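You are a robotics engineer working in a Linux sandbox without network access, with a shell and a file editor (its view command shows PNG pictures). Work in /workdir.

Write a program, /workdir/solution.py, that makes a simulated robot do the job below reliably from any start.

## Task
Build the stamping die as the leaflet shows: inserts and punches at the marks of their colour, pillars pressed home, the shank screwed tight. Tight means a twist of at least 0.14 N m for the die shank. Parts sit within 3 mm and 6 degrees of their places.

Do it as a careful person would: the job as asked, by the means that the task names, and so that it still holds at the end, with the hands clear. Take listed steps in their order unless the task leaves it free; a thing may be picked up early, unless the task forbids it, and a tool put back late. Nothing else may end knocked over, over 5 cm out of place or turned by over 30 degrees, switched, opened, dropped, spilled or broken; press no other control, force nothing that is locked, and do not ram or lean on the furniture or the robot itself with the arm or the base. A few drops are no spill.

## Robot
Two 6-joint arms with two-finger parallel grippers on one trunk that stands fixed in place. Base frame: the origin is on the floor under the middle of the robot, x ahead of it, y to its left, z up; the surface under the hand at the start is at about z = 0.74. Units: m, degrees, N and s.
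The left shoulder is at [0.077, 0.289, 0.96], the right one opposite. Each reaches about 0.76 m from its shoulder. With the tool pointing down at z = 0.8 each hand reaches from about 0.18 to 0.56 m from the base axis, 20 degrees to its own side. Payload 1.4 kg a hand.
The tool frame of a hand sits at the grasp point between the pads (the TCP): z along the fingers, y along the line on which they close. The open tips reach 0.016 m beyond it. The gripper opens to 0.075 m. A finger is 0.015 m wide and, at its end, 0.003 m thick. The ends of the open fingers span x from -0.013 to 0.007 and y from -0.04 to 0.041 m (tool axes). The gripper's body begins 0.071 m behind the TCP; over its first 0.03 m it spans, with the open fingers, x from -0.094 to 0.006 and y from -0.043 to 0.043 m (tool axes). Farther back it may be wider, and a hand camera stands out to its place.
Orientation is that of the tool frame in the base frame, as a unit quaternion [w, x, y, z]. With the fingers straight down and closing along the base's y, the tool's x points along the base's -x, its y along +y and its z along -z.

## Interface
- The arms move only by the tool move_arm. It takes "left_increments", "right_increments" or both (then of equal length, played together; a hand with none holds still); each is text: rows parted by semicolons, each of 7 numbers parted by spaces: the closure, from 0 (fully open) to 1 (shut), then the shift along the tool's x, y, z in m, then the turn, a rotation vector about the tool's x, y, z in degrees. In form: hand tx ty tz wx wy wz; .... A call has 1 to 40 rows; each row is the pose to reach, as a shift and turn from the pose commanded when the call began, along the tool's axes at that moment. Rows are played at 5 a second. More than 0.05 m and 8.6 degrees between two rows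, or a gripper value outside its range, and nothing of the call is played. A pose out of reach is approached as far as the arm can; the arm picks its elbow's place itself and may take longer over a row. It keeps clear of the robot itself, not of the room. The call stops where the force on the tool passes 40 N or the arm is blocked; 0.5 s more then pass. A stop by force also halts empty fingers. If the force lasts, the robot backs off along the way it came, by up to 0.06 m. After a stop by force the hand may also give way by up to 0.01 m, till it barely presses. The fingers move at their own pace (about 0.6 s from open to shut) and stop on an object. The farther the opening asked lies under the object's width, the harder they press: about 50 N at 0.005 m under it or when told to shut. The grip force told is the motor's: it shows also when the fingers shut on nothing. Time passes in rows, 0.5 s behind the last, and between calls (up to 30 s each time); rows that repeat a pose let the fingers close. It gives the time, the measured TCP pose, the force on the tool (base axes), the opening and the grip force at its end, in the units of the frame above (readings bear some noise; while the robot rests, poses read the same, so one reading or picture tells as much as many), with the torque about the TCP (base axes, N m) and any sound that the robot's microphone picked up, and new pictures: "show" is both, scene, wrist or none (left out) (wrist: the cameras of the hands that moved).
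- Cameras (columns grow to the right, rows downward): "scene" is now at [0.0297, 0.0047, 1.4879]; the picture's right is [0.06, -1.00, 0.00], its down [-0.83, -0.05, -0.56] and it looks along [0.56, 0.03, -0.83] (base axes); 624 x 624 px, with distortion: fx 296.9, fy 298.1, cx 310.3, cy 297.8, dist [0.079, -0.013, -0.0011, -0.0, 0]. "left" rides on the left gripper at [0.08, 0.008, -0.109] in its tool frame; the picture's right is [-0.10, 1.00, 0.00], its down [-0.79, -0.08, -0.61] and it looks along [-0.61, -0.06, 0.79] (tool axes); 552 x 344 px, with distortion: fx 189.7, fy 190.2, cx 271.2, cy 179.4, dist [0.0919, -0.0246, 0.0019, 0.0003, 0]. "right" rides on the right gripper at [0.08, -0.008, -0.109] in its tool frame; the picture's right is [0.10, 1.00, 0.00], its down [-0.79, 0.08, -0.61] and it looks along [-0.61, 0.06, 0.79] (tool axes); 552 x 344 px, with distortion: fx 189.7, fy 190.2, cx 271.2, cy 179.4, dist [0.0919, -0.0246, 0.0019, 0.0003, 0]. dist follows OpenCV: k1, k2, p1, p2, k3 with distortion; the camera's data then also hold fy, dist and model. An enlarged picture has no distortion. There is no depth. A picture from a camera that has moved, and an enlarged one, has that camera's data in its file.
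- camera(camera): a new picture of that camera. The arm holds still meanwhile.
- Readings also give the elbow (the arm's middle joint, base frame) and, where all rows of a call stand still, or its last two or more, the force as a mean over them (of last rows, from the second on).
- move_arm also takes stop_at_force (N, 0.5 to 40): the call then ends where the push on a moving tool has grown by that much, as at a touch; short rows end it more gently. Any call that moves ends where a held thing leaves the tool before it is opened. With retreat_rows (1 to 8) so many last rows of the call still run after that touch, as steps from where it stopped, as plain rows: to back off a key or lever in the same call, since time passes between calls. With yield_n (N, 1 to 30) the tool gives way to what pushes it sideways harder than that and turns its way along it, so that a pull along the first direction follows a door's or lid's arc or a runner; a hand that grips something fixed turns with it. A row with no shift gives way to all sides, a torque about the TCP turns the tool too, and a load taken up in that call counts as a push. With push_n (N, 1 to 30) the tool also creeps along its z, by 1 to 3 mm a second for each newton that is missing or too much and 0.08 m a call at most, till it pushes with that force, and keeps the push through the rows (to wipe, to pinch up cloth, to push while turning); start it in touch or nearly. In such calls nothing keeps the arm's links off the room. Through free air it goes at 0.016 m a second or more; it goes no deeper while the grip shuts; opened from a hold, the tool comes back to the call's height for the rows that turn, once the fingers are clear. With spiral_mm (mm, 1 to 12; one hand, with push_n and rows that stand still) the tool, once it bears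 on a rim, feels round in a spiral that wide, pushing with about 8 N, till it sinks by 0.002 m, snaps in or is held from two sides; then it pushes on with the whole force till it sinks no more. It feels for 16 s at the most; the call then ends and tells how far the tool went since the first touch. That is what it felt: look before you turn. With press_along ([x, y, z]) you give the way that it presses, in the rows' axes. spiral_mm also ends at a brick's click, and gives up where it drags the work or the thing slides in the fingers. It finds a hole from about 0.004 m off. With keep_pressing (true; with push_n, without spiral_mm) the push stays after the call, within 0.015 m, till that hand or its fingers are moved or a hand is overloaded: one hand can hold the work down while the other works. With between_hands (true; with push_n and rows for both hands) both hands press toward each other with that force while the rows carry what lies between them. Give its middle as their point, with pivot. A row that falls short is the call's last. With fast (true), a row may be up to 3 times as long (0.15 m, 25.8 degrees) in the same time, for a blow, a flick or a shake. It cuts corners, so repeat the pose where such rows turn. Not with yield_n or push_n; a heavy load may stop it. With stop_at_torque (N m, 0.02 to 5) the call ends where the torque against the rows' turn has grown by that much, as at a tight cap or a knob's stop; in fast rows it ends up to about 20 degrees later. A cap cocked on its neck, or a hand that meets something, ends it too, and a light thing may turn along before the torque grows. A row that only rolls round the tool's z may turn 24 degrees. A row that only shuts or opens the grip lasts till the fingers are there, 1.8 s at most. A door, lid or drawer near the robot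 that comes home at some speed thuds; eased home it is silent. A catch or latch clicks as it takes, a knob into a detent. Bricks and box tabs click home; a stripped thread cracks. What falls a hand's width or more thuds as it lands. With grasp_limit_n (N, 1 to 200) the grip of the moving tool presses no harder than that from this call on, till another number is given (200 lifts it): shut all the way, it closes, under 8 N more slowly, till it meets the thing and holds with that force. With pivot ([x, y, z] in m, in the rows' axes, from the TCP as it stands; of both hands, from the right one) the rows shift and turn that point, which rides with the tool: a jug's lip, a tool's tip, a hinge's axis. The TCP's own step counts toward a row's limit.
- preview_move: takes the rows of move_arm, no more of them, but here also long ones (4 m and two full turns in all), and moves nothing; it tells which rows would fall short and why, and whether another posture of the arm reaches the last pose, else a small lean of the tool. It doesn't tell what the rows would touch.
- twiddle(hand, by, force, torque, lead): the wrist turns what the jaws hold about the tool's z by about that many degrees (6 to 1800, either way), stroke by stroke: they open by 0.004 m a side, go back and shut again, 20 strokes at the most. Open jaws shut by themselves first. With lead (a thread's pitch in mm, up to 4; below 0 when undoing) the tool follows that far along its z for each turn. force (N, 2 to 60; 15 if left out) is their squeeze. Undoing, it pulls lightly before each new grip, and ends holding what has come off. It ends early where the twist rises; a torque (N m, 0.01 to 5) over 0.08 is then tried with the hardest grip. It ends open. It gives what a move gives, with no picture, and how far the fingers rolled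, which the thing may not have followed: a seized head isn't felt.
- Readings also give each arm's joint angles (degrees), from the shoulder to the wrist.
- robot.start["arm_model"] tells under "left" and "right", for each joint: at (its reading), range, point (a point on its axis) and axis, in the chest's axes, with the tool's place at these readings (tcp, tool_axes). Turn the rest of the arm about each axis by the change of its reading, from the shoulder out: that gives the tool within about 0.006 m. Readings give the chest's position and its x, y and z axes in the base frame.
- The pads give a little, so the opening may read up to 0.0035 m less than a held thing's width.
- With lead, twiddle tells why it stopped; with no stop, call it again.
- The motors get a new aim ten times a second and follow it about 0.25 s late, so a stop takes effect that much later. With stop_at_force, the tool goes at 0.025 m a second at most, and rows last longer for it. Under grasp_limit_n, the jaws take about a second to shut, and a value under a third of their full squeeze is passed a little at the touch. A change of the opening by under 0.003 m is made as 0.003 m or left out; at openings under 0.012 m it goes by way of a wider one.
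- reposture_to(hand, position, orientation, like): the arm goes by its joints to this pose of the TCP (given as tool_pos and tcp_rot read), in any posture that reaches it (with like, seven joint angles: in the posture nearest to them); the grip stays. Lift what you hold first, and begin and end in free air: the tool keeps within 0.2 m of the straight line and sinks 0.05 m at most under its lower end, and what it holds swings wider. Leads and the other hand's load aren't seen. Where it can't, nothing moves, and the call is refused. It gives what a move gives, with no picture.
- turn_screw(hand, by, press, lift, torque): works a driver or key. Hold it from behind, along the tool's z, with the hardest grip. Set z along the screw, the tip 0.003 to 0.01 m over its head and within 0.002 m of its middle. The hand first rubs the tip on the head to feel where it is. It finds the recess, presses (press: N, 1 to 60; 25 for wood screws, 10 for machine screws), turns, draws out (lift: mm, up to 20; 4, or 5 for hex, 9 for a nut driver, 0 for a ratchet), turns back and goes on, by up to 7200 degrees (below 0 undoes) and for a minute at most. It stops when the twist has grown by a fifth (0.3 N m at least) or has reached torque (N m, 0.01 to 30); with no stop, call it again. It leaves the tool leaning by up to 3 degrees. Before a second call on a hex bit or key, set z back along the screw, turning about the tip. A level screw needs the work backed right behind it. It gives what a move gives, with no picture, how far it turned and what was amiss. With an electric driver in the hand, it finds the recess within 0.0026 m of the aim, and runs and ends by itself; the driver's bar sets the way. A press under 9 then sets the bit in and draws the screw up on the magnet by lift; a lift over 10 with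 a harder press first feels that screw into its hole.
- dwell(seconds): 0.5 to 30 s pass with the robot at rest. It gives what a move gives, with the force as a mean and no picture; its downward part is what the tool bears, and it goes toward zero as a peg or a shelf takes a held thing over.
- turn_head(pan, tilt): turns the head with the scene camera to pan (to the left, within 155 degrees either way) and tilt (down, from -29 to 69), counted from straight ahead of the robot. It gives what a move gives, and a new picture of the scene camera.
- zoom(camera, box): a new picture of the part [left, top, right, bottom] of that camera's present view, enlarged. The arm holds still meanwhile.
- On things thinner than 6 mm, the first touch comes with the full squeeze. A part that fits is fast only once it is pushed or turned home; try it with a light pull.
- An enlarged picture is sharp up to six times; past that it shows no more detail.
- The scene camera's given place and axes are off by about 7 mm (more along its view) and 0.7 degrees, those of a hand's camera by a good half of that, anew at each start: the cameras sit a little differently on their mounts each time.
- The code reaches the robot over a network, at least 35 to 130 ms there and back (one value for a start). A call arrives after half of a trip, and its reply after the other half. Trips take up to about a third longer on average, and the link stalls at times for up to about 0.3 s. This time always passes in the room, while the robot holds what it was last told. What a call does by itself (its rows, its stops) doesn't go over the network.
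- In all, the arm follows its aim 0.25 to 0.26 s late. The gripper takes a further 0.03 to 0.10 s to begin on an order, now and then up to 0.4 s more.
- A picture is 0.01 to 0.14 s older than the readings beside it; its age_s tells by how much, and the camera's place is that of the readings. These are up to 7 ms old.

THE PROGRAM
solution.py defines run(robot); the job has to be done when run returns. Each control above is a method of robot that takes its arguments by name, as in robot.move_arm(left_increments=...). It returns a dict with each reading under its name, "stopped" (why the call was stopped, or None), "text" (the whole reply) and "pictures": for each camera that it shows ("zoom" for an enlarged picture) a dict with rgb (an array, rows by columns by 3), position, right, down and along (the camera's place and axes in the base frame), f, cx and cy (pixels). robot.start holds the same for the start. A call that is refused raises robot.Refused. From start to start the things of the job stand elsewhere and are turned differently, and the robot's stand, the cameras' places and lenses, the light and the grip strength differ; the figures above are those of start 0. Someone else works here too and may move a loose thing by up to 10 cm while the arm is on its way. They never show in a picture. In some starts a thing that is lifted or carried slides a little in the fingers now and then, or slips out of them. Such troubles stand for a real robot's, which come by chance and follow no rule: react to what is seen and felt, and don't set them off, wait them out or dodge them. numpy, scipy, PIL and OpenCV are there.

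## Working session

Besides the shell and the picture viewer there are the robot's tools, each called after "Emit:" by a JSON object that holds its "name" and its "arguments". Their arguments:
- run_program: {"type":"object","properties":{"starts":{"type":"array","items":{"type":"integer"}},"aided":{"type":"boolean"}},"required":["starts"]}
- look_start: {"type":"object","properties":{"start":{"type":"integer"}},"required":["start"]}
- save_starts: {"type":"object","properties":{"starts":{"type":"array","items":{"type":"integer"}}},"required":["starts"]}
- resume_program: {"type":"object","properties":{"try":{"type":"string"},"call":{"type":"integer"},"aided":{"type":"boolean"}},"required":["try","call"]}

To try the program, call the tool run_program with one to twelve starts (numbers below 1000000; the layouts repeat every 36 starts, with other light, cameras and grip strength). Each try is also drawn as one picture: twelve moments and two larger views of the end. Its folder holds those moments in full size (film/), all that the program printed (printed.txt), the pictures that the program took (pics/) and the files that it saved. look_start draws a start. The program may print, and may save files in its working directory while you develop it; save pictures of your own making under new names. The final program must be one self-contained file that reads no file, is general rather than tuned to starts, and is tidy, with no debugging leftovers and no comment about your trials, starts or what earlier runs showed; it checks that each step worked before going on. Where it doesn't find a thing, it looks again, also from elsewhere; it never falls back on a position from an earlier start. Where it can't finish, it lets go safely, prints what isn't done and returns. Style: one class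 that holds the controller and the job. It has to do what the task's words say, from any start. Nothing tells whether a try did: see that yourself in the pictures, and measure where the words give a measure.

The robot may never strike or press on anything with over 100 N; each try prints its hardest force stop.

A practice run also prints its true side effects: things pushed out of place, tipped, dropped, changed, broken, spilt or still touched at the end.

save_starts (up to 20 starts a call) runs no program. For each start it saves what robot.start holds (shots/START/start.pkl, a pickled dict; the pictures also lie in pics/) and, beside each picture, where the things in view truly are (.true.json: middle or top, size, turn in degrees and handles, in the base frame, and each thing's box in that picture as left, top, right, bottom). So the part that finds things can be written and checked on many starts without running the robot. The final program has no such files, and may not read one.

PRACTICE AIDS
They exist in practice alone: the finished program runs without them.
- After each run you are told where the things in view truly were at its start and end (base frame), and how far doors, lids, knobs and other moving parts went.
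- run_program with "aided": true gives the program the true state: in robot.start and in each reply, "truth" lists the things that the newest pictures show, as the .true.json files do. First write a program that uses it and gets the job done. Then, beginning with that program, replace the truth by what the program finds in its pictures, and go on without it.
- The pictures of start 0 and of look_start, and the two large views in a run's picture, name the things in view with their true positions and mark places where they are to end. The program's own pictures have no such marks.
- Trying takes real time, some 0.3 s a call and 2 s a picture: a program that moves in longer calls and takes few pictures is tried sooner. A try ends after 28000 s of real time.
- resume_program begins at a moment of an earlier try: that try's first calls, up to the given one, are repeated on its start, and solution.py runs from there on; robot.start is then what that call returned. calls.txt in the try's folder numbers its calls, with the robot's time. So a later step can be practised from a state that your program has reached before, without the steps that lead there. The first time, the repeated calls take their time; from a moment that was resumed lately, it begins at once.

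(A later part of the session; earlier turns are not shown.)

```bash
cd /workdir; cat src/d_robot.py
```

```text
# ---------------------------------------------------------------- the robot and the job

STIFFNESS = np.array([80.0, 80.0, 80.0, 10.0, 10.0, 10.0])  # N m for each radian
FRICTION = np.array([0.2, 0.38, 0.22, 0.2, 0.2, 0.15])  # degrees that a joint stays behind its aim
OPEN = 75.0
SLACK = 4.0  # how much wider than a part the fingers open to let go
APPROACH = 50.0  # how far above a part the hand stops to look
HOVER = 16.0  # how far over a rim a held part stops for a look
ANY_TILT = range(-35, 56, 5)
RIGHTING = ((50, 0), (-40, 180))  # tilts and skews of grips that leave room for a quarter turn
HOPS = ((0, 0), (1.7, 0), (-1.7, 0), (0, 1.3), (0, -1.3), (3.4, 0), (-3.4, 0), (2, 1.5), (2, -1.5), (-2, 1.5), (-2, -1.5))
RESTING = (3, 3, 3, 0.4, 0.4, 4)  # how far a thing on the table may be from a rough match
SCENE_SPREAD = (3, 3, 5, 0.7, 0.7, 3)
ARM_SPREAD = (3, 3, 2, 0.3, 0.6, 0.1, *[2.0] * 6, 1.5, 1.5, 1.5, 0.4, 0.4, 0.4)  # errors of base, joints and tool
BASE_LEAN = (0, 0, 0, 0, -0.9, 0)
BENCH = (124, -620), (820, 850)
GRID = 5.0
TRIES = 8
TRAIL = 105.0  # how far behind the hole a towed plate has its pivot
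HEADINGS = {"leaflet": range(-40, 41, 5), "rack": range(-120, -59, 5), "shoe": range(0, 360, 15), "spring": [0], "bush": [0],
            **{name: range(0, way.symmetry, 15) for name, way in FALLS.items()}}
RACKED = {"pillar": 5, **{colour + " punch": 5 for colour in MARKS}, "shank": 23}  # heights of their lower ends
PLATES = ("stripper", "top plate", "holder")
LOOSE = (*PLATES, "guide", "guide", "spring", "spring", "bush", "bush", *(colour + " insert" for colour in MARKS))
ORDER = (*(colour + " insert" for colour in MARKS), "guide", "guide", "pillar", "pillar", "stripper", "spring", "spring",
         "bush", "bush", "holder", *(colour + " punch" for colour in MARKS), "top plate", "shank")


def handling(width, height, depth, seat=0, rims=(), symmetry=180, weight=0.0, push=4.0, proud=3.5,
             tilts=range(-10, 26, 5), skews=(0,), leans=(0,), short=0):
    """How a kind of part is gripped and fitted.

    The fingers close on its width and reach down from its top by depth. It rests at the height seat
    above the bench, or by up to proud above that, and on its way down it has to pass rims at the given heights.
    It is let go so far short of its seat. Set down with one of the leans, it still comes to stand.
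    """
    return Record(width=width, height=height, depth=depth, seat=seat, rims=rims, weight=weight, push=push,
                  proud=proud, tilts=tilts, skews=(0, 180) if symmetry == 360 else skews, leans=leans, short=short,
                  rise=max(rims, default=seat) - seat + HOVER, turns=np.arange(0, 360, symmetry))


def fallen_handling(name):
    way = FALLS[name]
    middle = carry(SHAPES[name].rest, [way.hold])[0, 2]
    reach = min(7, middle - 1.5)
    return handling(way.width, middle + reach, 2 * reach, symmetry=way.symmetry, weight=HANDLING[way.kind].weight,
                    short=10 * ("punch" in name))


HANDLING = {
    "shoe": handling(32, 24, 10, symmetry=360),
    "guide": handling(10, 28, 7, 8, (24,), weight=1.6),
    "pillar": handling(14, 116, 34, 8, (24,), 15, 1.4, 18),
    "stripper": handling(56, 10, 8.5, 36, (124,), weight=5.8),
    "spring": handling(26, 32, 15, 46, (124,), 15, 0.4, 2),
    "bush": handling(21, 22, 12, 78, (124,), 15, 0.4, 2, leans=(0, -12, 12)),
    "holder": handling(56, 10, 8.5, 82, (124, 100), weight=5.8),
    "top plate": handling(56, 14, 11, 104, (124,), weight=2.8),
    "shank": handling(27.5, 48, 33, 107, (118,), 15, 1.3, proud=8, tilts=[0]),
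    **{colour + " insert": handling(25, 25, 8, 8, (24,), weight=0.5, skews=(0, 90)) for colour in MARKS},
    **{colour + " punch": handling(19, 67, 10, 37, (92, 46), weight=0.7) for colour in MARKS},
}
HANDLING |= {name: fallen_handling(name) for name in FALLS}


def read_pose(position, matrix):
    left, _, right = np.linalg.svd(matrix)
    pose = at(*1000 * np.asarray(position))
    pose[:3, :3] = left @ right
    return pose


def camera_pose(picture):
    return read_pose(picture["position"], np.transpose([picture["right"], picture["down"], picture["along"]]))


def make_view(rgb, pose, focal, centre, **more):
    smooth = cv2.GaussianBlur(rgb.astype(np.float32), (0, 0), 0.7)
    return Record(rgb=rgb, smooth=smooth, colours=colour_maps(smooth), edges=edge_maps(smooth),
                  pose=pose, focal=focal, centre=np.asarray(centre), **more)


def body(part):
    return SHAPES[part.kind], part.pose


def corners_of(bodies):
    return np.vstack([carry(pose, piece.corners) for shape, pose in bodies for piece in shape.solids])


def upright(pose):
    """A frame at the same place and heading whose z is vertical."""
    return at(*pose[:3, 3], yaw=heading(pose))


def grounded(pose, view):
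    """The pose slid along the line of sight until it stands flat on the table."""
    sight = pose[:3, 3] - view.pose[:3, 3]
    return at(*(pose[:3, 3] + sight * (TABLE - pose[2, 3]) / sight[2]), yaw=heading(pose))


class Part:
    """A thing on the bench; its state is fixed, loose, racked, stuck short of its seat, or fitted.

    Its kind is its name, or the way it lies if it has fallen over. Its pose is None while it is lost.
    """

    def __init__(self, name, pose=None, state="loose"):
        self.name, self.kind, self.pose, self.state = name, name, pose, state
        self.seat, self.home, self.last = None, pose, None

    def lose(self, last):
        self.pose, self.last, self.state = None, last, "loose"

    def draw(self):
        """How far it has to go straight up to come free."""
        return {"racked": 45, "stuck": HANDLING[self.kind].rise}.get(self.state, 12)


class Trouble(Exception):
    """A step did not work."""


def grips(kind, tilt, skew=0):
    """The tool's poses in a part's frame, one for each turn that leaves the part the same."""
    how, lean = HANDLING[kind], np.radians(tilt)
    pads = how.height - how.depth + how.depth / 2 * np.cos(lean) + 6.4 * abs(np.sin(lean))
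    return at(z=pads) @ pointing(how.turns + skew, tilt) @ at(z=how.depth / 2 - FINGER[0, 0])


def strain(joints):
    """How awkward a posture is; infinite where the arm cannot take it."""
    margins = np.nan_to_num(np.minimum(joints - JOINT_LOW, JOINT_HIGH - joints), nan=-99)
    cost = (np.clip(1 - margins / [20, 15, 30, 15, 30, 15], 0, 1) ** 2).sum(-1) * 2 + (joints[..., 5] / 250) ** 2
    return np.where(margins.min(-1) > 2, cost, np.inf)


def tight(loads):
    """Whether the twists felt while screwing (N m) show a tight screw."""
    return loads[-1] >= 0.4 or min(loads[-4:]) >= 0.22


def eased(count):
    """Shares of a way, with a gentle start and end."""
    share = np.arange(1, count + 1) / count
    return share - 0.6 * np.sin(2 * np.pi * share) / (2 * np.pi)


class DieBuilder:
    """Finds the parts, learns the errors of arms and cameras, and builds the die step by step."""

    def __init__(self, robot):
        self.robot = robot
        self.reading = robot.start
        self.lenses = {name: {key: value for key, value in picture.items() if key != "rgb"} | {"size": picture["rgb"].shape[1::-1]}
                       for name, picture in robot.start["pictures"].items()}
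        self.scene_error = np.eye(4)
        self.scene_pose = camera_pose(self.lenses["scene"])
        self.arms = {}
        for hand in SHOULDERS:
            mount = inv(self.read_tool(hand)) @ camera_pose(self.lenses[hand])
            self.arms[hand] = Record(mount=mount, eye=mount, base=np.eye(4), offsets=np.zeros(6), tip=np.eye(4),
                                     aim=self.joints(hand), lag=np.zeros(6), trim=np.zeros(6), force=np.zeros(3),
                                     lost=False, opening=OPEN, held=None, grip=None, span=None)
        self.parts = [Part("leaflet", state="fixed"), Part("rack", state="fixed"), *(Part(kind) for kind in ("shoe", *LOOSE))]
        self.rack, self.shoe = self.parts[1:3]
        self.shoe.seat = np.eye(4)
        self.sightings = []
        self.stations = {}
        self.mat = None
        self.heard = ""
        self.failures = 0
        self.random = np.random.default_rng(0)

    # ---- where the hands are

    def read_tool(self, hand):
        matrix = Rotation.from_quat(np.roll(self.reading[hand + "_tcp_rot"], -1)).as_matrix()
        return read_pose(self.reading[hand + "_tool_pos"], matrix)

    def joints(self, hand):
        return inverse(hand, self.read_tool(hand))

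    def tool(self, hand, joints=None):
        """The true pose of the tool at these joint readings, by default the present ones."""
        arm = self.arms[hand]
        return arm.base @ forward(hand, (self.joints(hand) if joints is None else joints) + arm.offsets) @ arm.tip

    def joints_for(self, hand, pose):
        arm = self.arms[hand]
        return inverse(hand, inv(arm.base) @ pose @ inv(arm.tip)) - arm.offsets

    def nearest_hand(self, pose):
        return min(self.arms, key=lambda hand: norm(pose[:3, 3] - SHOULDERS[hand]))

    def width(self, hand):
        return 1000 * self.reading[hand + "_opening"]

    # ---- moving

    def play(self, hand, aims, **options):
        """Sends joint aims as rows."""
        arm = self.arms[hand]
        for first in range(0, len(aims), 24):
            chunk = np.asarray(aims[first:first + 24])
            steps = vector_of(inv(forward(hand, arm.aim)) @ forward(hand, chunk)) * [1e-3, 1e-3, 1e-3, 1, 1, 1]
            text = ";".join(" ".join(f"{value:.6f}" for value in (1 - arm.opening / OPEN, *step)) for step in steps)
            self.reading = self.robot.move_arm(**{hand + "_increments": text}, **options)
            arm.aim = chunk[-1]
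            self.heard += self.reading.get("heard") or ""
            if self.reading["stopped"] or "out of reach" in self.reading["text"]:
                arm.aim, arm.force, arm.lost = self.joints(hand), np.zeros(3), True
                raise Trouble(self.reading["stopped"] or "a move fell short")

    def regain(self, hand):
        """Makes the arm's aim known again after a call that ended early or moved the arm by itself."""
        arm, pose = self.arms[hand], self.read_tool(hand)
        try:
            self.reading = self.robot.reposture_to(hand=hand, position=list(pose[:3, 3] / 1000), orientation=list(
                np.roll(Rotation.from_matrix(pose[:3, :3]).as_quat(), 1)))
        except self.robot.Refused:
            return
        arm.aim, arm.lost = inverse(hand, pose), False

    def give(self, hand, joints, force):
        """How far the joints give while the tool exerts this force."""
        torque = (jacobian(hand, joints)[..., :3] * np.asarray(force)[..., None, :]).sum(-1) / 1000
        return np.degrees(torque / STIFFNESS)

    def follow(self, hand, path, force=None, free=True):
        """Takes the joints along a path, allowing for friction and for the force that the tool is to exert."""
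        arm = self.arms[hand]
        force = arm.force if force is None else np.asarray(force, float)
        place, lags = self.joints(hand), []
        for joints in path:
            moving = np.abs(joints - place) > 0.1
            arm.lag = np.where(moving, np.sign(joints - place) * FRICTION, arm.lag)
            place = np.where(moving, joints, place)
            lags.append(arm.lag + arm.trim)
        forces = np.linspace(arm.force, force, len(path) + 1)[1:]
        arm.force = force
        self.play(hand, self.limited(hand, path + self.give(hand, path, forces) + lags))
        if free and self.tool(hand)[2, 3] < self.tool(hand, path[-1])[2, 3] + 8:
            arm.trim = np.clip(arm.trim + 0.35 * (path[-1] - self.joints(hand)), -1.5, 1.5)

    def limited(self, hand, aims):
        """The aims, with more put in wherever a step would be too long for one row."""
        aims = np.vstack([self.arms[hand].aim, aims])
        poses = forward(hand, aims)
        steps = vector_of(inv(poses[:-1]) @ poses[1:])
        counts = np.maximum(norm(steps[:, :3], axis=1) / 45, norm(steps[:, 3:], axis=1) / 6.5).astype(int) + 1
        return np.vstack([np.linspace(a, b, count + 1)[1:] for a, b, count in zip(aims, aims[1:], counts)])

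    def line(self, hand, start, goal, pace):
        """Joints along a straight way of the tool, at so many mm a row."""
        way = vector_of(inv(start) @ goal)
        count = int(max(norm(way[:3]), 6 * norm(way[3:])) / pace) + 2
        return self.joints_for(hand, start @ motion(eased(count)[:, None] * way))

    def glide(self, hand, goal, pace=8.0, force=None, free=True):
        path = self.line(hand, self.tool(hand), goal, pace)
        if slack(path).min() < -4:
            raise Trouble("a straight move leaves the arm's reach")
        self.follow(hand, path, force, free)

    def miss(self, hand, goal, point=(0, 0, 0)):
        """How far a point that rides with the tool is from where the goal would have it."""
        return (carry(self.tool(hand), [point]) - carry(goal, [point]))[0]

    def set_opening(self, hand, opening):
        arm = self.arms[hand]
        arm.opening = float(np.clip(opening, 0, OPEN))
        self.play(hand, [arm.aim])

    # ---- keeping clear

    def obstacles(self, *leave_out):
        """The bodies of all things whose place is known, but for those in the hands."""
        leave_out += tuple(arm.held for arm in self.arms.values())
        return [body(part) for part in self.parts if part.pose is not None and part not in leave_out]

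    def hand_skin(self, hand, opening=None):
        """Points all over the hand and what it holds, or over the empty hand at some opening."""
        arm = self.arms[hand]
        if opening is None and arm.held:
            return np.vstack([self.hand_skin(hand, arm.span), carry(arm.grip, skin(SHAPES[arm.held.kind], 7))])
        return np.vstack([PALM_SKIN, skin(fingers(arm.opening if opening is None else opening), 5)])

    def routes(self, hand, start, goal):
        """Joint paths from start to goal, from the direct one to ones that draw up and in at both ends."""
        def drawn(joints, rise):
            pose = self.tool(hand, joints)
            inward = unit((SHOULDERS[hand] - pose[:3, 3]) * [1, 1, 0])
            shifts = at(*(np.arange(0, 200, 20)[:, None] * inward).T)[:, None]
            options = self.joints_for(hand, shifts @ [backed(pose, rise), at(z=rise) @ pose]).reshape(-1, 6)
            return next((option for option in options if slack(option) > 3), joints - [0, rise / 8, 0, 0, 0, 0])

        low = min(self.tool(hand, joints)[2, 3] for joints in (start, goal))
        for height in (None, low + 40, low + 80, 915, 955, 1000, 1050):
            stops = [start, goal]
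            if height:
                stops[1:1] = [drawn(joints, max(height - self.tool(hand, joints)[2, 3], 0)) for joints in stops]
            lengths = np.cumsum([0] + [np.abs((b - a) * [1, 1, 0.8, 0.6, 0.6, 0.6]).max() + 1e-3 for a, b in zip(stops, stops[1:])])
            way = eased(int(lengths[-1] / 2.6) + 2) * lengths[-1]
            yield np.transpose([np.interp(way, lengths, column) for column in np.transpose(stops)])

    def room(self, hand, joints, points, obstacles, floor=TABLE, push=0.0):
        """The least gap that the hand's points and the forearm keep at these joints, also while pushing down."""
        arm = self.arms[hand]
        chain = arm.base @ np.array(frames(hand, np.atleast_2d(joints) + arm.offsets))
        cloud = carry(chain[-1] @ arm.tip, points)
        forearm = carry(chain[2], np.linspace([-60, 0, 60], LINKS[3], 8))
        aims = forward(hand, joints + self.give(hand, joints, -push * UP) if push else joints)
        return min(clearance(cloud, obstacles), clearance(cloud[:, len(PALM_SKIN):], [CROSSBAR]),
                   clearance(forearm, obstacles, 65) - 40, clearance(carry(aims, HULL), [TRUNK]) + min(self.failures, 3),
                   cloud[..., 2].min() - floor, cloud[:, :len(PALM_SKIN), 2].min() - TABLE)

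    def travel(self, hand, goal):
        """Goes to a pose through free air."""
        start, end = self.joints(hand), self.joints_for(hand, goal)
        if slack(end) < -2:
            raise Trouble("a pose is out of reach")
        points, obstacles = self.hand_skin(hand), self.obstacles()
        wanted = min(18, 0.8 * self.room(hand, np.array([start, end]), points, obstacles))
        best, widest = None, -np.inf
        for path in self.routes(hand, start, end):
            room = self.room(hand, path, points, obstacles)
            if room > widest:
                best, widest = path, room
            if room >= wanted:
                break
        if widest < min(wanted, 2):
            raise Trouble("there is no free way to a pose")
        self.follow(hand, best)
        if norm(self.miss(hand, goal)) > 15:
            raise Trouble("the hand is held up on its way")

    def withdraw(self, hand):
        """Draws the hand up until it is clear of everything, as far as the arm reaches."""
        points, obstacles = self.hand_skin(hand), self.obstacles()
        poses = backed(self.tool(hand), np.arange(20, 150, 10))
        goal = None
        for pose, joints in zip(poses, self.joints_for(hand, poses)):
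            if slack(joints) < 0:
                break
            goal = pose
            if self.room(hand, joints, points, obstacles) > 14:
                break
        if goal is not None:
            self.glide(hand, goal, free=False)

    def use(self, working):
        """Takes the other hands out of the way and out of the scene camera's view."""
        for hand, shoulder in SHOULDERS.items():
            side = np.sign(shoulder[1])
            goal = at(130, side * 590, 1000) @ pointing(side * 50, 0)
            if hand != working and norm(self.miss(hand, goal)) > 50:
                self.travel(hand, goal)
```

```bash
cd /workdir; cat src/e_look.py
```

```text
    # ---- looking

    def camera(self, name, source):
        """The true pose of a camera, from its given pose or from the joints of its arm."""
        return source @ self.scene_error if name == "scene" else self.tool(name, source) @ self.arms[name].eye

    def look(self, camera, points, margin=0):
        """An enlarged view that takes in the points and a margin round them."""
        lens = self.lenses[camera]
        local = carry(inv(self.camera(camera, self.scene_pose if camera == "scene" else self.joints(camera))), points)
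        local = np.vstack([local + [margin, margin, 0], local - [margin, margin, 0]])
        flat = local[:, :2] / np.maximum(local[:, 2:], 20)
        bend = 1 + lens["dist"][0] * np.minimum((flat**2).sum(1, keepdims=True), 1.5)
        size = np.array(lens["size"])
        pixels = np.clip(lens["f"] * flat * bend + [lens["cx"], lens["cy"]], 0, size)
        half = size / 2 * np.clip((np.ptp(pixels, axis=0) / size).max() * 1.1, 1 / 6, 1)
        middle = np.clip((pixels.min(0) + pixels.max(0)) / 2, half, size - half)
        box = [int(value) for value in np.r_[middle - half, middle + half].round()]
        picture = self.robot.zoom(camera=camera, box=box)["pictures"]["zoom"]
        if camera == "scene":
            source = camera_pose(picture)
            own = [(PALM, self.tool(hand)) for hand in self.arms]
        else:
            source = inverse(camera, camera_pose(picture) @ inv(self.arms[camera].mount))
            own = [(shape, self.tool(camera, source)) for shape in (fingers(self.width(camera)), Record(solids=PALM.solids[:1]))]
        return make_view(picture["rgb"], self.camera(camera, source), picture["f"], (picture["cx"], picture["cy"]),
                         camera=camera, source=source, own=own + [CROSSBAR])

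    def panorama(self):
        """One sharp view of the bench, pieced together from enlarged scene pictures."""
        tiles = [self.look("scene", outline(560, 470, 0, TABLE, (460, y))) for y in (-340, 120, 580)]
        whole = Record(**vars(tiles[1]))
        whole.focal, whole.centre = 850.0, np.zeros(2)
        border = project(whole, outline(640, 1420, 0, TABLE, (480, 120)))
        whole.centre = -border.min(0)
        size = tuple(int(value) for value in np.ptp(border, axis=0))
        rgb = np.zeros((*size[::-1], 3), np.uint8)
        for tile in tiles[::2] + tiles[1:2]:
            zoom = whole.focal / tile.focal
            warp = np.c_[zoom * np.eye(2), whole.centre - zoom * tile.centre]
            cv2.warpAffine(tile.rgb, warp, size, rgb, cv2.INTER_LINEAR, cv2.BORDER_TRANSPARENT)
        return make_view(rgb, whole.pose, whole.focal, whole.centre, camera="scene", source=whole.source, own=whole.own)

    def identify(self, view, part, low, high, spread):
        """The best match for a part between two corners; after trouble also for the ways it may have fallen."""
        kinds = [part.kind]
        if self.failures or part.kind in FALLS:
            kinds = [part.name] * (part.name not in RACKED) + [kind for kind, way in FALLS.items() if way.kind == part.name]
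        others = self.obstacles(part) + view.own
        maps = masked_maps(view, others)
        guesses = [] if part.pose is None else [(part.kind, part.pose)]
        for kind in kinds:
            found = search(view, maps, SHAPES[kind], low, high, HEADINGS.get(kind, range(0, 180, 15)))
            guesses += [(kind, pose) for score, pose in found[:4] if score > max(0.85 * found[0][0], 0.5)]
        fits = [match(view, maps, kind, pose, others, spread) for kind, pose in guesses]
        good = [fit for fit in fits if fit.merit > 1.15]
        if part.pose is not None and part.kind in FALLS and fits[0].support > 0.38:
            good.append(fits[0])  # seen from low down, a lying part may have no table behind it
        return max(good, key=lambda fit: fit.merit, default=None)

    def spot(self, view, part, reach, spread=RESTING):
        """The match for a part near where it is thought to be, turned as little as its symmetry allows."""
        fit = self.identify(view, part, part.pose[:2, 3] - reach, part.pose[:2, 3] + reach, spread)
        if fit:
            turn = max(at(yaw=HANDLING[fit.kind].turns), key=lambda turn: (fit.pose @ turn)[:3, 0] @ part.pose[:3, 0])
            axes = np.kron(np.eye(2), turn[:3, :3])
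            fit.pose, fit.information = fit.pose @ turn, axes.T @ fit.information @ axes
        return fit

    def locate(self, view, parts, low=BENCH[0], high=BENCH[1]):
        """Searches the view for those of the parts whose place is unknown, the clearest matches first."""
        for least in (1.35, 0):
            for part in parts:
                if part.pose is None:
                    fit = self.identify(view, part, low, high, SCENE_SPREAD)
                    if fit and fit.merit > least:
                        part.kind, part.pose = fit.kind, grounded(fit.pose, view)

    def viewpoint(self, hand, point, bearing, tilt, distance):
        """A tool pose from which the hand's camera looks at the point."""
        reach = point - SHOULDERS[hand]
        pose = pointing(np.degrees(np.arctan2(reach[1], reach[0])) + bearing, tilt)
        return at(*(point - carry(pose @ self.arms[hand].eye, [distance * unit(np.array([0, -0.35, 1]))])[0])) @ pose

    def sees(self, hand, pose, points):
        """Whether the hand's camera has the points clear of the trunk, with the tool at this pose."""
        return hidden(points, (pose @ self.arms[hand].eye)[:3, 3], [CROSSBAR], 0).mean() < 0.15

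    def visit(self, hand, point, wanted):
        """Brings the hand's camera as near as it can to the wanted bearing, tilt and distance from the point."""
        options = np.array(list(itertools.product(range(-90, 91, 15), range(-40, 41, 10), range(190, 400, 30))))
        points, obstacles = self.hand_skin(hand), self.obstacles()
        for option in options[np.argsort(norm((options - wanted) / [30, 15, 50], axis=1))]:
            pose = self.viewpoint(hand, point, *option)
            joints = self.joints_for(hand, pose)
            if (slack(joints) > 5 and self.sees(hand, pose, point + outline(24, 24, 12))
                    and self.room(hand, joints, points, obstacles, TABLE + 40) > 22):
                self.travel(hand, pose)
                return True
        return False

    # ---- learning the errors of arms and cameras

    def learn_eye(self, hand):
        """Finds the hand's camera relative to the fingers that it sees."""
        arm, bodies = self.arms[hand], [(fingers(self.width(hand)), self.tool(hand))]
        view = self.look(hand, carry(self.tool(hand), outline(40, 110, 0, 0)))
        fit = align(view, bodies, [], view.pose, (4, 4, 4, 0.4, 0.4, 0.4))
        if fit.support > 0.5:
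            arm.eye = inv(self.tool(hand)) @ inv(fit.move) @ self.tool(hand) @ arm.eye
        return fit.support > 0.5

    def note(self, view, part, fit):
        if fit is None:
            return
        covariance = inv(fit.information + 1e-3 * np.eye(6)) + np.diag(np.square([0.7, 0.7, 0.7, 0.2, 0.2, 0.2]))
        self.sightings.append(Record(camera=view.camera, source=view.source, part=self.parts.index(part),
                                     seen=inv(view.pose) @ fit.pose, weight=np.linalg.cholesky(inv(covariance)).T))

    def adjust(self):
        """Fits the errors of joints, tools and scene camera, and the sighted parts' places, to all sightings."""
        sighted = sorted({sighting.part for sighting in self.sightings})
        spread = np.r_[ARM_SPREAD, ARM_SPREAD, 5, 5, 8, 0.6, 0.6, 0.6]
        places = {index: self.parts[index].pose for index in sighted}

        def misfit(values):
            for (hand, arm), (base, joints, tip) in zip(self.arms.items(), values[:36].reshape(2, 3, 6)):
                arm.base = at(*SHOULDERS[hand]) @ motion(base + BASE_LEAN) @ at(*-SHOULDERS[hand])
                arm.offsets, arm.tip = joints, motion(tip)
            self.scene_error = motion(values[36:42])
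            for index, (x, y, yaw) in zip(sighted, values[42:].reshape(-1, 3)):
                self.parts[index].pose = places[index] @ at(x, y, yaw=yaw)
            return np.concatenate([values[:42] / spread] + [
                sighting.weight @ vector_of(inv(self.camera(sighting.camera, sighting.source) @ sighting.seen)
                                            @ self.parts[sighting.part].pose) for sighting in self.sightings])

        misfit(least_squares(misfit, np.zeros(42 + 3 * len(sighted)), loss="soft_l1", f_scale=2, ftol=1e-4).x)

    def calibrate(self, overview):
        """Looks at the shoe and at things to the sides with each hand from several sides."""
        self.sightings = []
        self.note(overview, self.shoe, self.spot(overview, self.shoe, 15, SCENE_SPREAD))
        loose = [part for part in self.parts if part.kind in LOOSE and part.pose is not None]
        for hand, shoulder in SHOULDERS.items():
            self.use(hand)
            plan = [(self.shoe, 0, 0), (self.shoe, -60, 10), (self.shoe, 60, -10)]
            for place, tilt in (((480, 0), 25), ((250, shoulder[1] / 2), 0)):
                part = min(loose, key=lambda part: norm(part.pose[:2, 3] - shoulder[:2] - place) - 3 * HANDLING[part.kind].width)
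                self.note(overview, part, self.spot(overview, part, 15, SCENE_SPREAD))
                plan.append((part, 0, tilt))
            knows_eye, seen = False, 0
            for part, bearing, tilt in plan:
                if self.visit(hand, part.pose[:3, 3], (bearing, tilt, 220 if seen else 280)):
                    knows_eye = knows_eye or self.learn_eye(hand)
                    view = self.look(hand, corners_of([body(part)]), 20 if seen else 45)
                    fit = self.spot(view, part, 20 if seen else 60, (4, 4, 5, 1, 1, 3) if seen else (6, 6, 12, 3, 3, 4))
                    if fit:
                        self.note(view, part, fit)
                        self.adjust()
                        seen += 1
            if seen < 2 or not knows_eye:
                raise Trouble(f"the {hand} arm could not be calibrated")

    # ---- taking stock

    def read_rack(self, view):
        """Tells which part stands at which place of the rack; the parts also fix the rack's pose along its length."""
        kinds, racks = ("pillar", *RACKED), self.rack.pose @ at(np.arange(-60.0, 61, 3))
        slots = at(np.array(RACK_PLACES, float), z=np.array([[RACKED[kind]] for kind in kinds]))
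        scores = np.stack([likeness(view, view.colours, SHAPES[kind], racks[:, None] @ row)
                           for kind, row in zip(kinds, slots)], 1)
        choices = [linear_sum_assignment(table, maximize=True) for table in scores]
        best = np.argmax([table[choice].sum() for table, choice in zip(scores, choices)])
        rack, slots = racks[best], slots[choices[best]]
        bodies = [(SHAPES["rack"], rack)] + [(SHAPES[kind], rack @ slot) for kind, slot in zip(kinds, slots)]
        self.rack.pose = grounded(align(view, bodies, view.own, rack, (3, 3, 5, 0.7, 0.7, 1)).move @ rack, view)
        self.parts += [Part(kind, self.rack.pose @ slot, "racked") for kind, slot in zip(kinds, slots)]

    def read_marks(self, view):
        """Tells the station of each colour from the marks on the shoe."""
        patches = carry(self.shoe.pose @ at(np.array(STATIONS, float), MARK_ROW, 24), outline(8, 3, 0))
        shares = [read_maps(view.colours, COLOURS.index(colour), project(view, patches)).mean(1) for colour in MARKS]
        rows, columns = linear_sum_assignment(shares, maximize=True)
        self.stations = {MARKS[row]: STATIONS[column] for row, column in zip(rows, columns)}
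        return np.array(shares)[rows, columns].min()

    def map_mat(self, view):
        """Maps how far each place on the bench is from the mat's edge and from what is fixed on it."""
        axes = [np.arange(low, high, GRID) for low, high in zip(*BENCH)]
        pixels = project(view, np.stack(np.meshgrid(*axes, [TABLE], indexing="ij"), -1)[:, :, 0])
        movable = cover(view, [body(part) for part in self.parts if part.kind in HANDLING and part.state == "loose"
                               and part.pose is not None], 10)
        mat = read_maps(((view.colours[0] > 0.5) | movable)[None], 0, pixels) & inside(view, pixels)
        mat = cv2.medianBlur(mat.astype(np.uint8), 3)
        _, regions, sizes, _ = cv2.connectedComponentsWithStats(mat, connectivity=4)
        mat = np.pad(regions[1:-1, 1:-1] == 1 + sizes[1:, cv2.CC_STAT_AREA].argmax(), 1)
        self.mat = GRID * cv2.distanceTransform(mat.astype(np.uint8), cv2.DIST_L2, 3)

    def inland(self, points):
        return read_maps(self.mat[None], 0, ((points[..., :2] - BENCH[0]) / GRID)[..., ::-1]).min(-1)

    def seek(self, parts):
        """Looks for missing parts with the hands' cameras, first where the scene camera cannot see."""
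        behind = self.shoe.pose[:2, 3] + (110, 0)
        for place in [(175, y) for y in range(-480, 760, 200)] + [behind + (0, y) for y in (-90, 90)]:
            if all(part.pose is not None for part in parts):
                break
            hand = "left" if place[1] > 0 else "right"
            self.use(hand)
            if self.visit(hand, np.r_[place, TABLE], (0, 0, 280)):
                view = self.look(hand, outline(200, 320, 0, TABLE, place))
                self.locate(view, parts, np.subtract(place, (70, 130)), np.add(place, (70, 130)))

    def take_stock(self, view):
        """Finds anew the loose things that the view does not show where they were."""
        loose = [part for part in self.parts if part.state == "loose" and part is not self.shoe]
        for part in loose:
            if part.pose is not None and not self.confirm(view, part):
                part.lose(part.pose)
        self.locate(view, loose)

    def confirm(self, view, part):
        """Whether the view bears out a part's pose, or at least cannot tell."""
        others = self.obstacles(part) + view.own
        if hidden(corners_of([body(part)]), view.pose[:3, 3], others, 0).mean() > 0.15:
            return True
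        fit = match(view, masked_maps(view, others), part.kind, part.pose, others, SCENE_SPREAD)
        part.pose = grounded(fit.pose, view)
        return fit.merit > 1.2

    def check_ground(self, hand, point):
        """Makes sure that nothing unknown stands round the point of the bench that the hand goes down to."""
        ground = point * [1, 1, 0] + [(x, y, TABLE + 12) for x in range(-60, 61, 4) for y in range(-60, 61, 4) if np.hypot(x, y) < 60]
        view = self.look(hand, ground)
        known = cover(view, self.obstacles() + view.own, int(8 * view.focal / norm(point - view.pose[:3, 3])))
        pixels = project(view, ground)
        odd = read_maps(((view.colours[0] < 0.5) & ~known)[None], 0, pixels) & inside(view, pixels)
        if np.sum(odd & (self.inland(ground[:, None]) > 30)) > 8:
            raise Trouble("something new is in the way")

    def survey(self):
        """Finds everything on the bench, and calibrates on the way."""
        self.turn_head(self.random.uniform(-4, 4) * self.failures)
        self.calibrate(self.overlook())
        view = self.overlook()
        if self.read_marks(view) < 0.5:
            raise Trouble("the marks on the shoe cannot be read")
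        self.map_mat(view)
        self.seek(self.parts)

    def overlook(self):
        """Finds all that the scene camera shows, from scratch."""
        self.use(None)
        view = self.panorama()
        self.parts = [part for part in self.parts if part.state != "racked"]
        for part in self.parts:
            part.pose = None
        self.locate(view, self.parts)
        if self.shoe.pose is None or self.rack.pose is None:
            raise Trouble("the shoe or the rack is not to be seen")
        self.read_rack(view)
        return view

    def turn_head(self, pan):
        self.reading = self.robot.turn_head(pan=pan, tilt=55)
        self.scene_pose = camera_pose(self.reading["pictures"]["scene"])
```

```bash
cd /workdir; cat src/f_handle.py
```

```text
    # ---- planning grips

    def handiest(self, hand, stops, opening, obstacles, needed, push=0.0):
        """Of several series of tool poses the easiest that keeps clear: its cost and its index."""
        joints = self.joints_for(hand, stops)
        costs = strain(joints).max(1) + min(self.failures, 2) * self.random.random(len(stops))  # a new try goes another way
        points, best = self.hand_skin(hand, opening), (np.inf, None)
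        for index in np.argsort(costs):
            if costs[index] >= best[0]:
                break
            room = self.room(hand, joints[index], points, obstacles, TABLE - 12, push)
            if room > needed:
                best = min(best, (costs[index] + max(1 - room / (4 * needed), 0), index), key=lambda option: option[0])
        return best

    def plan(self, part, source=None, target=None, stances=None):
        """The easiest way to take a part from where it is, or from a source, and to fit it at a target; else None."""
        how, fitting, obstacles, plans = HANDLING[part.kind], HANDLING[part.name], self.obstacles(part), []
        source = part.pose if source is None else source
        if target is not None:
            stances = stances or [(tilt, skew) for tilt in how.tilts for skew in how.skews if skew != 90]
            target = target @ at(yaw=fitting.turns) @ inv(SHAPES[part.kind].rest)
            target = at(z=np.linspace(how.short, fitting.rise, 3)) @ target[:, None]
        for hand, (tilt, skew) in itertools.product(self.arms, stances or itertools.product(ANY_TILT, how.skews)):
            poses = grips(part.kind, tilt, skew)
            takes = (source @ poses)[:, None]
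            takes = np.concatenate([at(z=part.draw()) @ takes, backed(takes, np.linspace(0, APPROACH, 3))], 1)
            leaves = takes if target is None else target @ poses[0]
            bound = sum(strain(self.joints_for(hand, stops)).max(1).min() for stops in (takes, leaves)) / (1 + (target is None))
            plans.append(Record(hand=hand, takes=takes, leaves=leaves, poses=poses, cost=(tilt / 35) ** 2, bound=bound, twist=0))
        best = None
        for plan in sorted(plans, key=lambda plan: plan.cost + plan.bound):
            if plan.cost + plan.bound >= (best.cost if best else np.inf):
                break
            cost, leave = 0, 0
            if target is not None:
                cost, leave = self.handiest(plan.hand, plan.leaves, how.width, obstacles, 0.5, 1.5 * fitting.push)
            for margin in (9, 5):
                plan.opening = min(how.width + 2 * margin, OPEN)
                more, take = self.handiest(plan.hand, plan.takes, plan.opening, obstacles, 2.5)
                if take is not None:
                    break
            plan.cost += cost + more + (9 - margin) / 4
            if plan.cost < (best.cost if best else np.inf):
                best, plan.grip = plan, plan.poses[take]
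                plan.turn = at(yaw=fitting.turns[leave] - how.turns[take])
        return best

    # ---- taking hold

    def find_closely(self, hand, part):
        """Corrects the part's pose with the hand's camera, and makes sure that it is about where it was."""
        view = self.look(hand, corners_of([body(part)]), 18)
        kind, pose = part.kind, part.pose
        if part.state == "loose":
            fit = self.spot(view, part, 22)
        else:
            fit = align(view, [body(part)], self.obstacles(part) + view.own, pose @ at(z=HANDLING[kind].height),
                        (3.5, 3.5, 1.5, 0.5, 0.5, 1))
            fit = Record(kind=kind, pose=fit.move @ pose) if fit.support > 0.35 else None
        if fit:
            part.kind, part.pose = fit.kind, fit.pose
        elif part is not self.shoe and (part.state == "loose" or self.failures > 1):
            part.lose(pose)
        if not fit or fit.kind != kind or np.abs(vector_of(inv(pose) @ fit.pose)).max() > 10:
            raise Trouble(f"the {part.name} is not where it was")

    def approach(self, hand, part, grip, opening):
        """Looks at the part closely and brings the hand, so far open, above a pose given in the part's frame."""
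        arm, above = self.arms[hand], backed(part.pose @ grip, APPROACH)
        self.use(hand)
        arm.opening = OPEN
        direct = (self.sees(hand, above, corners_of([body(part)]))
                  and self.room(hand, self.joints_for(hand, above), self.hand_skin(hand), self.obstacles()) > 4)
        if direct:
            self.travel(hand, above)
        elif not self.visit(hand, part.pose[:3, 3], (0, 0, 190)):
            raise Trouble(f"there is no view of the {part.name}")
        self.find_closely(hand, part)
        if part.state == "loose" and not self.failures:
            self.check_ground(hand, part.pose[:3, 3])
        arm.opening = opening
        if not direct:
            self.travel(hand, backed(part.pose @ grip, APPROACH))

    def settle(self, hand, goal, within, point=(0, 0, 0)):
        """Repeats a move until a point of the tool is that near its goal, sideways."""
        for _ in range(3):
            miss = self.miss(hand, goal, point)
            if norm(miss * [1, 1, 0.5]) < within:
                break
            self.glide(hand, goal)

    def holds(self, hand):
        return -5.5 < self.width(hand) - self.arms[hand].span < 3

    def clasp(self, hand, part):
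        self.arms[hand].span = HANDLING[part.kind].width
        self.set_opening(hand, 0)
        if not self.holds(hand):
            raise Trouble(f"the fingers missed the {part.name}")

    def grasp(self, part, plan):
        """Closes the fingers on the part."""
        hand, arm, how = plan.hand, self.arms[plan.hand], HANDLING[part.kind]
        self.approach(hand, part, at(yaw=plan.twist) @ plan.grip, plan.opening + abs(plan.twist) * 0.7)
        part.pose = part.pose @ at(yaw=plan.twist)
        goal = part.pose @ plan.grip
        self.glide(hand, backed(goal, how.depth + 6), 10)
        self.glide(hand, goal, 6)
        self.settle(hand, goal, 1.3)
        off = vector_of(inv(goal) @ self.tool(hand)) * [1, 0, 1, 0, 1, 0]
        if norm(off[:3]) > 5:
            raise Trouble(f"the fingers do not get down to the {part.name}")
        self.clasp(hand, part)
        if part.state == "racked":
            part.home = part.pose
        arm.held, arm.grip, self.heard = part, inv(plan.grip @ motion(off)), ""

    def lift(self, hand):
        part = self.arms[hand].held
        self.glide(hand, at(z=part.draw()) @ self.tool(hand), 6, HANDLING[part.kind].weight * UP)

    def see_grip(self, hand, view, jarred=False):
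        """Measures how the held part sits between the fingers; it may have slid down, or turned if it was jarred."""
        arm, tool = self.arms[hand], self.tool(hand, view.source)
        fits = []
        for drop in (0, 6, 12):
            pose = at(z=-drop) @ tool @ arm.grip
            fit = align(view, [(SHAPES[arm.held.kind], pose)], view.own, tool @ at(z=10), (2, 0.7, 2, 0.5, 5 if jarred else 1.5, 0.5))
            fits.append((fit.support - (drop > 0) * 0.06, fit.move @ pose))
        support, pose = max(fits, key=lambda fit: fit[0])
        if support < 0.35:
            raise Trouble(f"the {arm.held.name} is not seen in the fingers")
        arm.grip = inv(tool) @ pose

    def release(self, hand, rise):
        """Lets go of the part where it is and draws the hand up."""
        arm = self.arms[hand]
        self.lean(hand, np.zeros(3))
        part, pose = arm.held, self.tool(hand)
        part.pose, arm.held = pose @ arm.grip, None
        self.set_opening(hand, arm.span + SLACK)
        self.glide(hand, at(z=rise) @ pose, 9)

    def lean(self, hand, force):
        """Changes the force on what the tool touches, staying where it is."""
        rows = int(norm(force - self.arms[hand].force) / 3) + 1
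        self.follow(hand, np.tile(self.joints(hand), (rows, 1)), force, False)

    # ---- moving things about the bench

    def free_places(self, hand, part, reserved):
        """For one spot after another, those handy for the hand first, the poses where the part stands clear of all."""
        spots = np.stack(np.meshgrid(*[np.arange(low, high, 20) for low, high in zip(*BENCH)]), -1).reshape(-1, 2)
        costs = np.abs(norm(spots - SHOULDERS[hand][:2], axis=1) - 400) + 0.25 * norm(spots - part.pose[:2, 3], axis=1)
        points, obstacles = skin(SHAPES[part.kind], 10), self.obstacles(part) + list(reserved)
        for spot in spots[np.argsort(costs)[:1200]]:
            poses = at(*spot, TABLE, yaw=np.arange(0, 360, 30))
            poses = poses[self.inland(carry(poses, points)) > 20]
            poses = [pose for pose in poses if clearance(carry(pose, points), obstacles, 35) >= 28]
            if poses:
                yield np.array(poses)

    def landing(self, hand, reserved, suits):
        """A free place that suits, at which the hand can stand the part that it holds."""
        arm = self.arms[hand]
        for places in itertools.islice(self.free_places(hand, arm.held, reserved), 150):
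            for lean in HANDLING[arm.held.kind].leans:
                poses = places @ inv(arm.grip @ at(pitch=lean) if lean else arm.grip)
                stops = at(z=[0, 25]) @ poses[:, None]
                options = [k for k in np.flatnonzero(strain(self.joints_for(hand, stops)).max(1) < 2.5) if suits(places[k])]
                if options:
                    _, best = self.handiest(hand, stops[options], arm.span, self.obstacles(), 2.5)
                    if best is not None:
                        return poses[options[best]]
        raise Trouble(f"there is no place to set the {arm.held.name} down")

    def tows(self, part):
        """Ways to tow a plate by an end hole to well within reach, shortest first: the hole's place and its shift."""
        points, obstacles, found = skin(SHAPES[part.kind], 10), self.obstacles(part), []
        shore = min(self.inland(carry(part.pose, points)), 10)
        for end, bearing in itertools.product((0, 180), range(-100, 101, 20)):
            hole = at(yaw=end) @ at(POSTS[1])
            start = towed = part.pose @ hole
            way, good = (start @ at(yaw=bearing))[:3, 0], 0
            for length in range(10, 200, 10):
                drawbar = TRAIL * towed[:3, 0] + 10 * way
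                towed = at(*(start[:3, 3] + length * way), yaw=np.degrees(np.arctan2(drawbar[1], drawbar[0])))
                pose = towed @ at(POSTS[0])
                if clearance(carry(pose, points), obstacles) < 5 or self.inland(carry(pose, points)) < shore:
                    break
                good = good + 1 if self.plan(part, pose) else 0
                if good == 3:
                    found.append(Record(hole=hole[:3, 3], shift=length * way, pose=pose))
                    break
        return sorted(found, key=lambda tow: norm(tow.shift))

    def tow(self, part):
        """Pulls a plate that no hand can grip where it lies, with the shut fingertips in one of its holes."""
        hand = self.nearest_hand(part.pose)
        yaws, tilts = np.array(list(itertools.product(range(0, 360, 15), range(-10, 56, 5)))).T
        for tow in self.tows(part):
            hooks = at(*tow.hole + HANDLING[part.kind].height * UP) @ pointing(yaws, tilts) @ at(1.5, 0, -11)
            starts = part.pose @ hooks
            stops = np.stack([starts, backed(starts, APPROACH), at(*tow.shift) @ starts], 1)
            _, best = self.handiest(hand, stops, 0, self.obstacles(part), 2.5, 4)
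            if best is not None:
                break
        else:
            raise Trouble(f"the {part.kind} cannot be reached")
        self.approach(hand, part, hooks[best], 0)
        goal = part.pose @ hooks[best]
        self.glide(hand, at(z=12) @ goal)
        self.settle(hand, at(z=12) @ goal, 1.3)
        self.glide(hand, goal, 4, -2 * UP, False)
        self.lean(hand, 3 * unit(tow.shift) - 3 * UP)
        self.glide(hand, at(*tow.shift) @ goal, 5, free=False)
        self.lean(hand, np.zeros(3))
        self.glide(hand, at(z=30) @ self.tool(hand), 5)
        part.pose = tow.pose
        self.review()

    def twist_for(self, part):
        """The least angle by which the closing fingers have to turn the part to get a grip on it, or None."""
        points, obstacles = skin(SHAPES[part.kind], 10), self.obstacles(part)
        for twist in (0, 15, -15, 30, -30, 50, -50)[:7 if part.name == "guide" else 5 if "insert" in part.name else 1]:
            sweep = part.pose @ at(yaw=np.linspace(0, twist, 5))
            if (not twist or clearance(carry(sweep, points), obstacles) > 2) and self.plan(part, sweep[-1]):
                return twist
        return None

    def set_aside(self, part, reserved=(), suits=lambda pose: True):
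        """Moves a part to a free place of the bench that suits."""
        if part.kind in PLATES and self.twist_for(part) is None:
            self.tow(part)
        twist = None if part.pose is None else self.twist_for(part)
        if twist is None:
            raise Trouble(f"the {part.name} cannot be reached")
        plan = self.plan(part, part.pose @ at(yaw=twist))
        plan.twist = twist
        self.grasp(part, plan)
        self.lift(plan.hand)
        self.set_down(plan.hand, reserved, suits)

    def take(self, part, **purpose):
        """Lifts a part with a grip that serves the purpose, after moving it to where there is one; gives the plan."""
        plan = self.plan(part, **purpose)
        if plan is None and part.state != "racked":
            self.set_aside(part, suits=lambda pose: self.plan(part, pose, **purpose))
            plan = self.plan(part, **purpose)
        if plan is None:
            raise Trouble(f"there is no way to take the {part.name}")
        self.grasp(part, plan)
        self.lift(plan.hand)
        return plan

    def put_away(self, hand):
        """Returns the held part to the rack, or puts it on a free place of the bench."""
        arm = self.arms[hand]
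        part, best = arm.held, None
        self.withdraw(hand)
        if part.kind in RACKED:
            goals = part.home @ at(yaw=HANDLING[part.kind].turns) @ inv(arm.grip)
            _, best = self.handiest(hand, at(z=[0, 45]) @ goals[:, None], arm.span, self.obstacles(), 0.5)
        if best is None:
            self.set_down(hand)
            return
        self.travel(hand, at(z=45) @ goals[best])
        entry = self.enter(hand, goals[best], 32 - RACKED[part.kind])
        self.glide(hand, goals[best] if entry is None else entry, 5, free=False)
        self.release(hand, 45)
        part.pose, part.state = part.home, "racked"

    def set_down(self, hand, reserved=(), suits=lambda pose: True):
        """Stands the held part on a free place of the bench that suits, and lets go."""
        arm = self.arms[hand]
        part, goal = arm.held, self.landing(hand, reserved, suits)
        self.travel(hand, at(z=25) @ goal)
        self.glide(hand, at(z=-3) @ goal, 5, -UP, False)
        self.release(hand, max(corners_of([(SHAPES[part.kind], goal @ arm.grip)])[:, 2].max() - goal[2, 3] + 25, 25))
        part.pose, part.state = at(*part.pose[:2, 3], TABLE, yaw=heading(part.pose)), "loose"

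    def let_go(self, hand):
        """As a last resort, lowers the held part until it rests on something and opens the fingers."""
        arm, pose = self.arms[hand], self.tool(hand)
        part = arm.held
        gap = corners_of([(SHAPES[part.kind], pose @ arm.grip)])[:, 2].min() - TABLE
        path = self.line(hand, pose, at(z=-gap) @ pose, 5)
        for joints in itertools.takewhile(lambda joints: slack(joints) > 0, path):
            self.follow(hand, joints[None], free=False)
            if self.miss(hand, self.tool(hand, joints))[2] > 6:
                break
        self.release(hand, 25)
        part.lose(part.pose)

    def turn_over(self, part):
        """Gives a fallen part a quarter turn and stands it on the bench."""
        after, rest = FALLS[part.kind].after, SHAPES[part.kind].rest
        plan = self.take(part, stances=RIGHTING)
        arm = self.arms[plan.hand]
        arm.grip = arm.grip @ inv(plan.turn) @ rest @ inv(SHAPES[after].rest)
        part.kind = after
        self.set_down(plan.hand)

    def shoe_way(self):
        """Where both hands reach the shoe well, with the ground swept on the way and what stands on it."""
        start = self.shoe.pose
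        spots = np.vstack([start[:2, 3], list(itertools.product(range(260, 420, 10), range(-130, 130, 10)))])
        left, right = (norm(spots - shoulder[:2], axis=1) for shoulder in SHOULDERS.values())
        costs = sum(np.maximum(excess, 0) ** 2 for excess in ((right - 415) / 15, (left - 440) / 30, (295 - spots[:, 0]) / 20))
        costs += norm(spots - start[:2, 3], axis=1) / 150 + 0.5 * (np.arange(len(spots)) > 0)
        foot = carry(start, outline(196, 92, 0))
        others = {part: carry(part.pose, skin(SHAPES[part.kind], 10)) for part in self.parts
                  if part is not self.shoe and part.pose is not None}
        best = Record(cost=np.inf)
        for index in np.argsort(costs):
            if costs[index] >= best.cost:
                break
            target = at(*(spots[index] - start[:2, 3])) @ start
            end = carry(target, outline(196, 92, 0))
            swept = solid(np.vstack([ring + z * UP for ring in (foot, end) for z in (0, 150)])), at()
            berth = block(196, 92, 0, 0, 150), target
            blocking = [part for part, cloud in others.items() if clearance(cloud, [swept], 14) < 14
                        or clearance(cloud, [berth], 60) < (22 if part.state == "loose" else 55)]
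            cost = costs[index] + 1.2 * len(blocking)
            if cost < best.cost and all(part.state == "loose" for part in blocking) and self.inland(end) > 5:
                best = Record(cost=cost, target=target, blocking=blocking, swept=swept)
        if best.cost == np.inf:
            raise Trouble("there is no room for the shoe within reach")
        return best

    def bring_shoe(self):
        """Slides the shoe, which is too heavy to lift, to where both hands reach it."""
        way = self.shoe_way()
        shift = (way.target - self.shoe.pose)[:3, 3]
        if norm(shift) < 8:
            return
        for part in way.blocking:
            self.set_aside(part, [way.swept])
        plan = self.plan(self.shoe, target=way.target)
        if plan is None:
            raise Trouble("the shoe is out of reach")
        hand, plan.opening = plan.hand, 2 * SLOTS[1] - 3.5
        self.grasp(self.shoe, plan)
        start, drag = self.tool(hand), 5 * unit(shift) + 6 * UP
        self.lean(hand, drag)
        self.glide(hand, at(*shift) @ start, 7, free=False)
        self.release(hand, 40)
        self.review()
```

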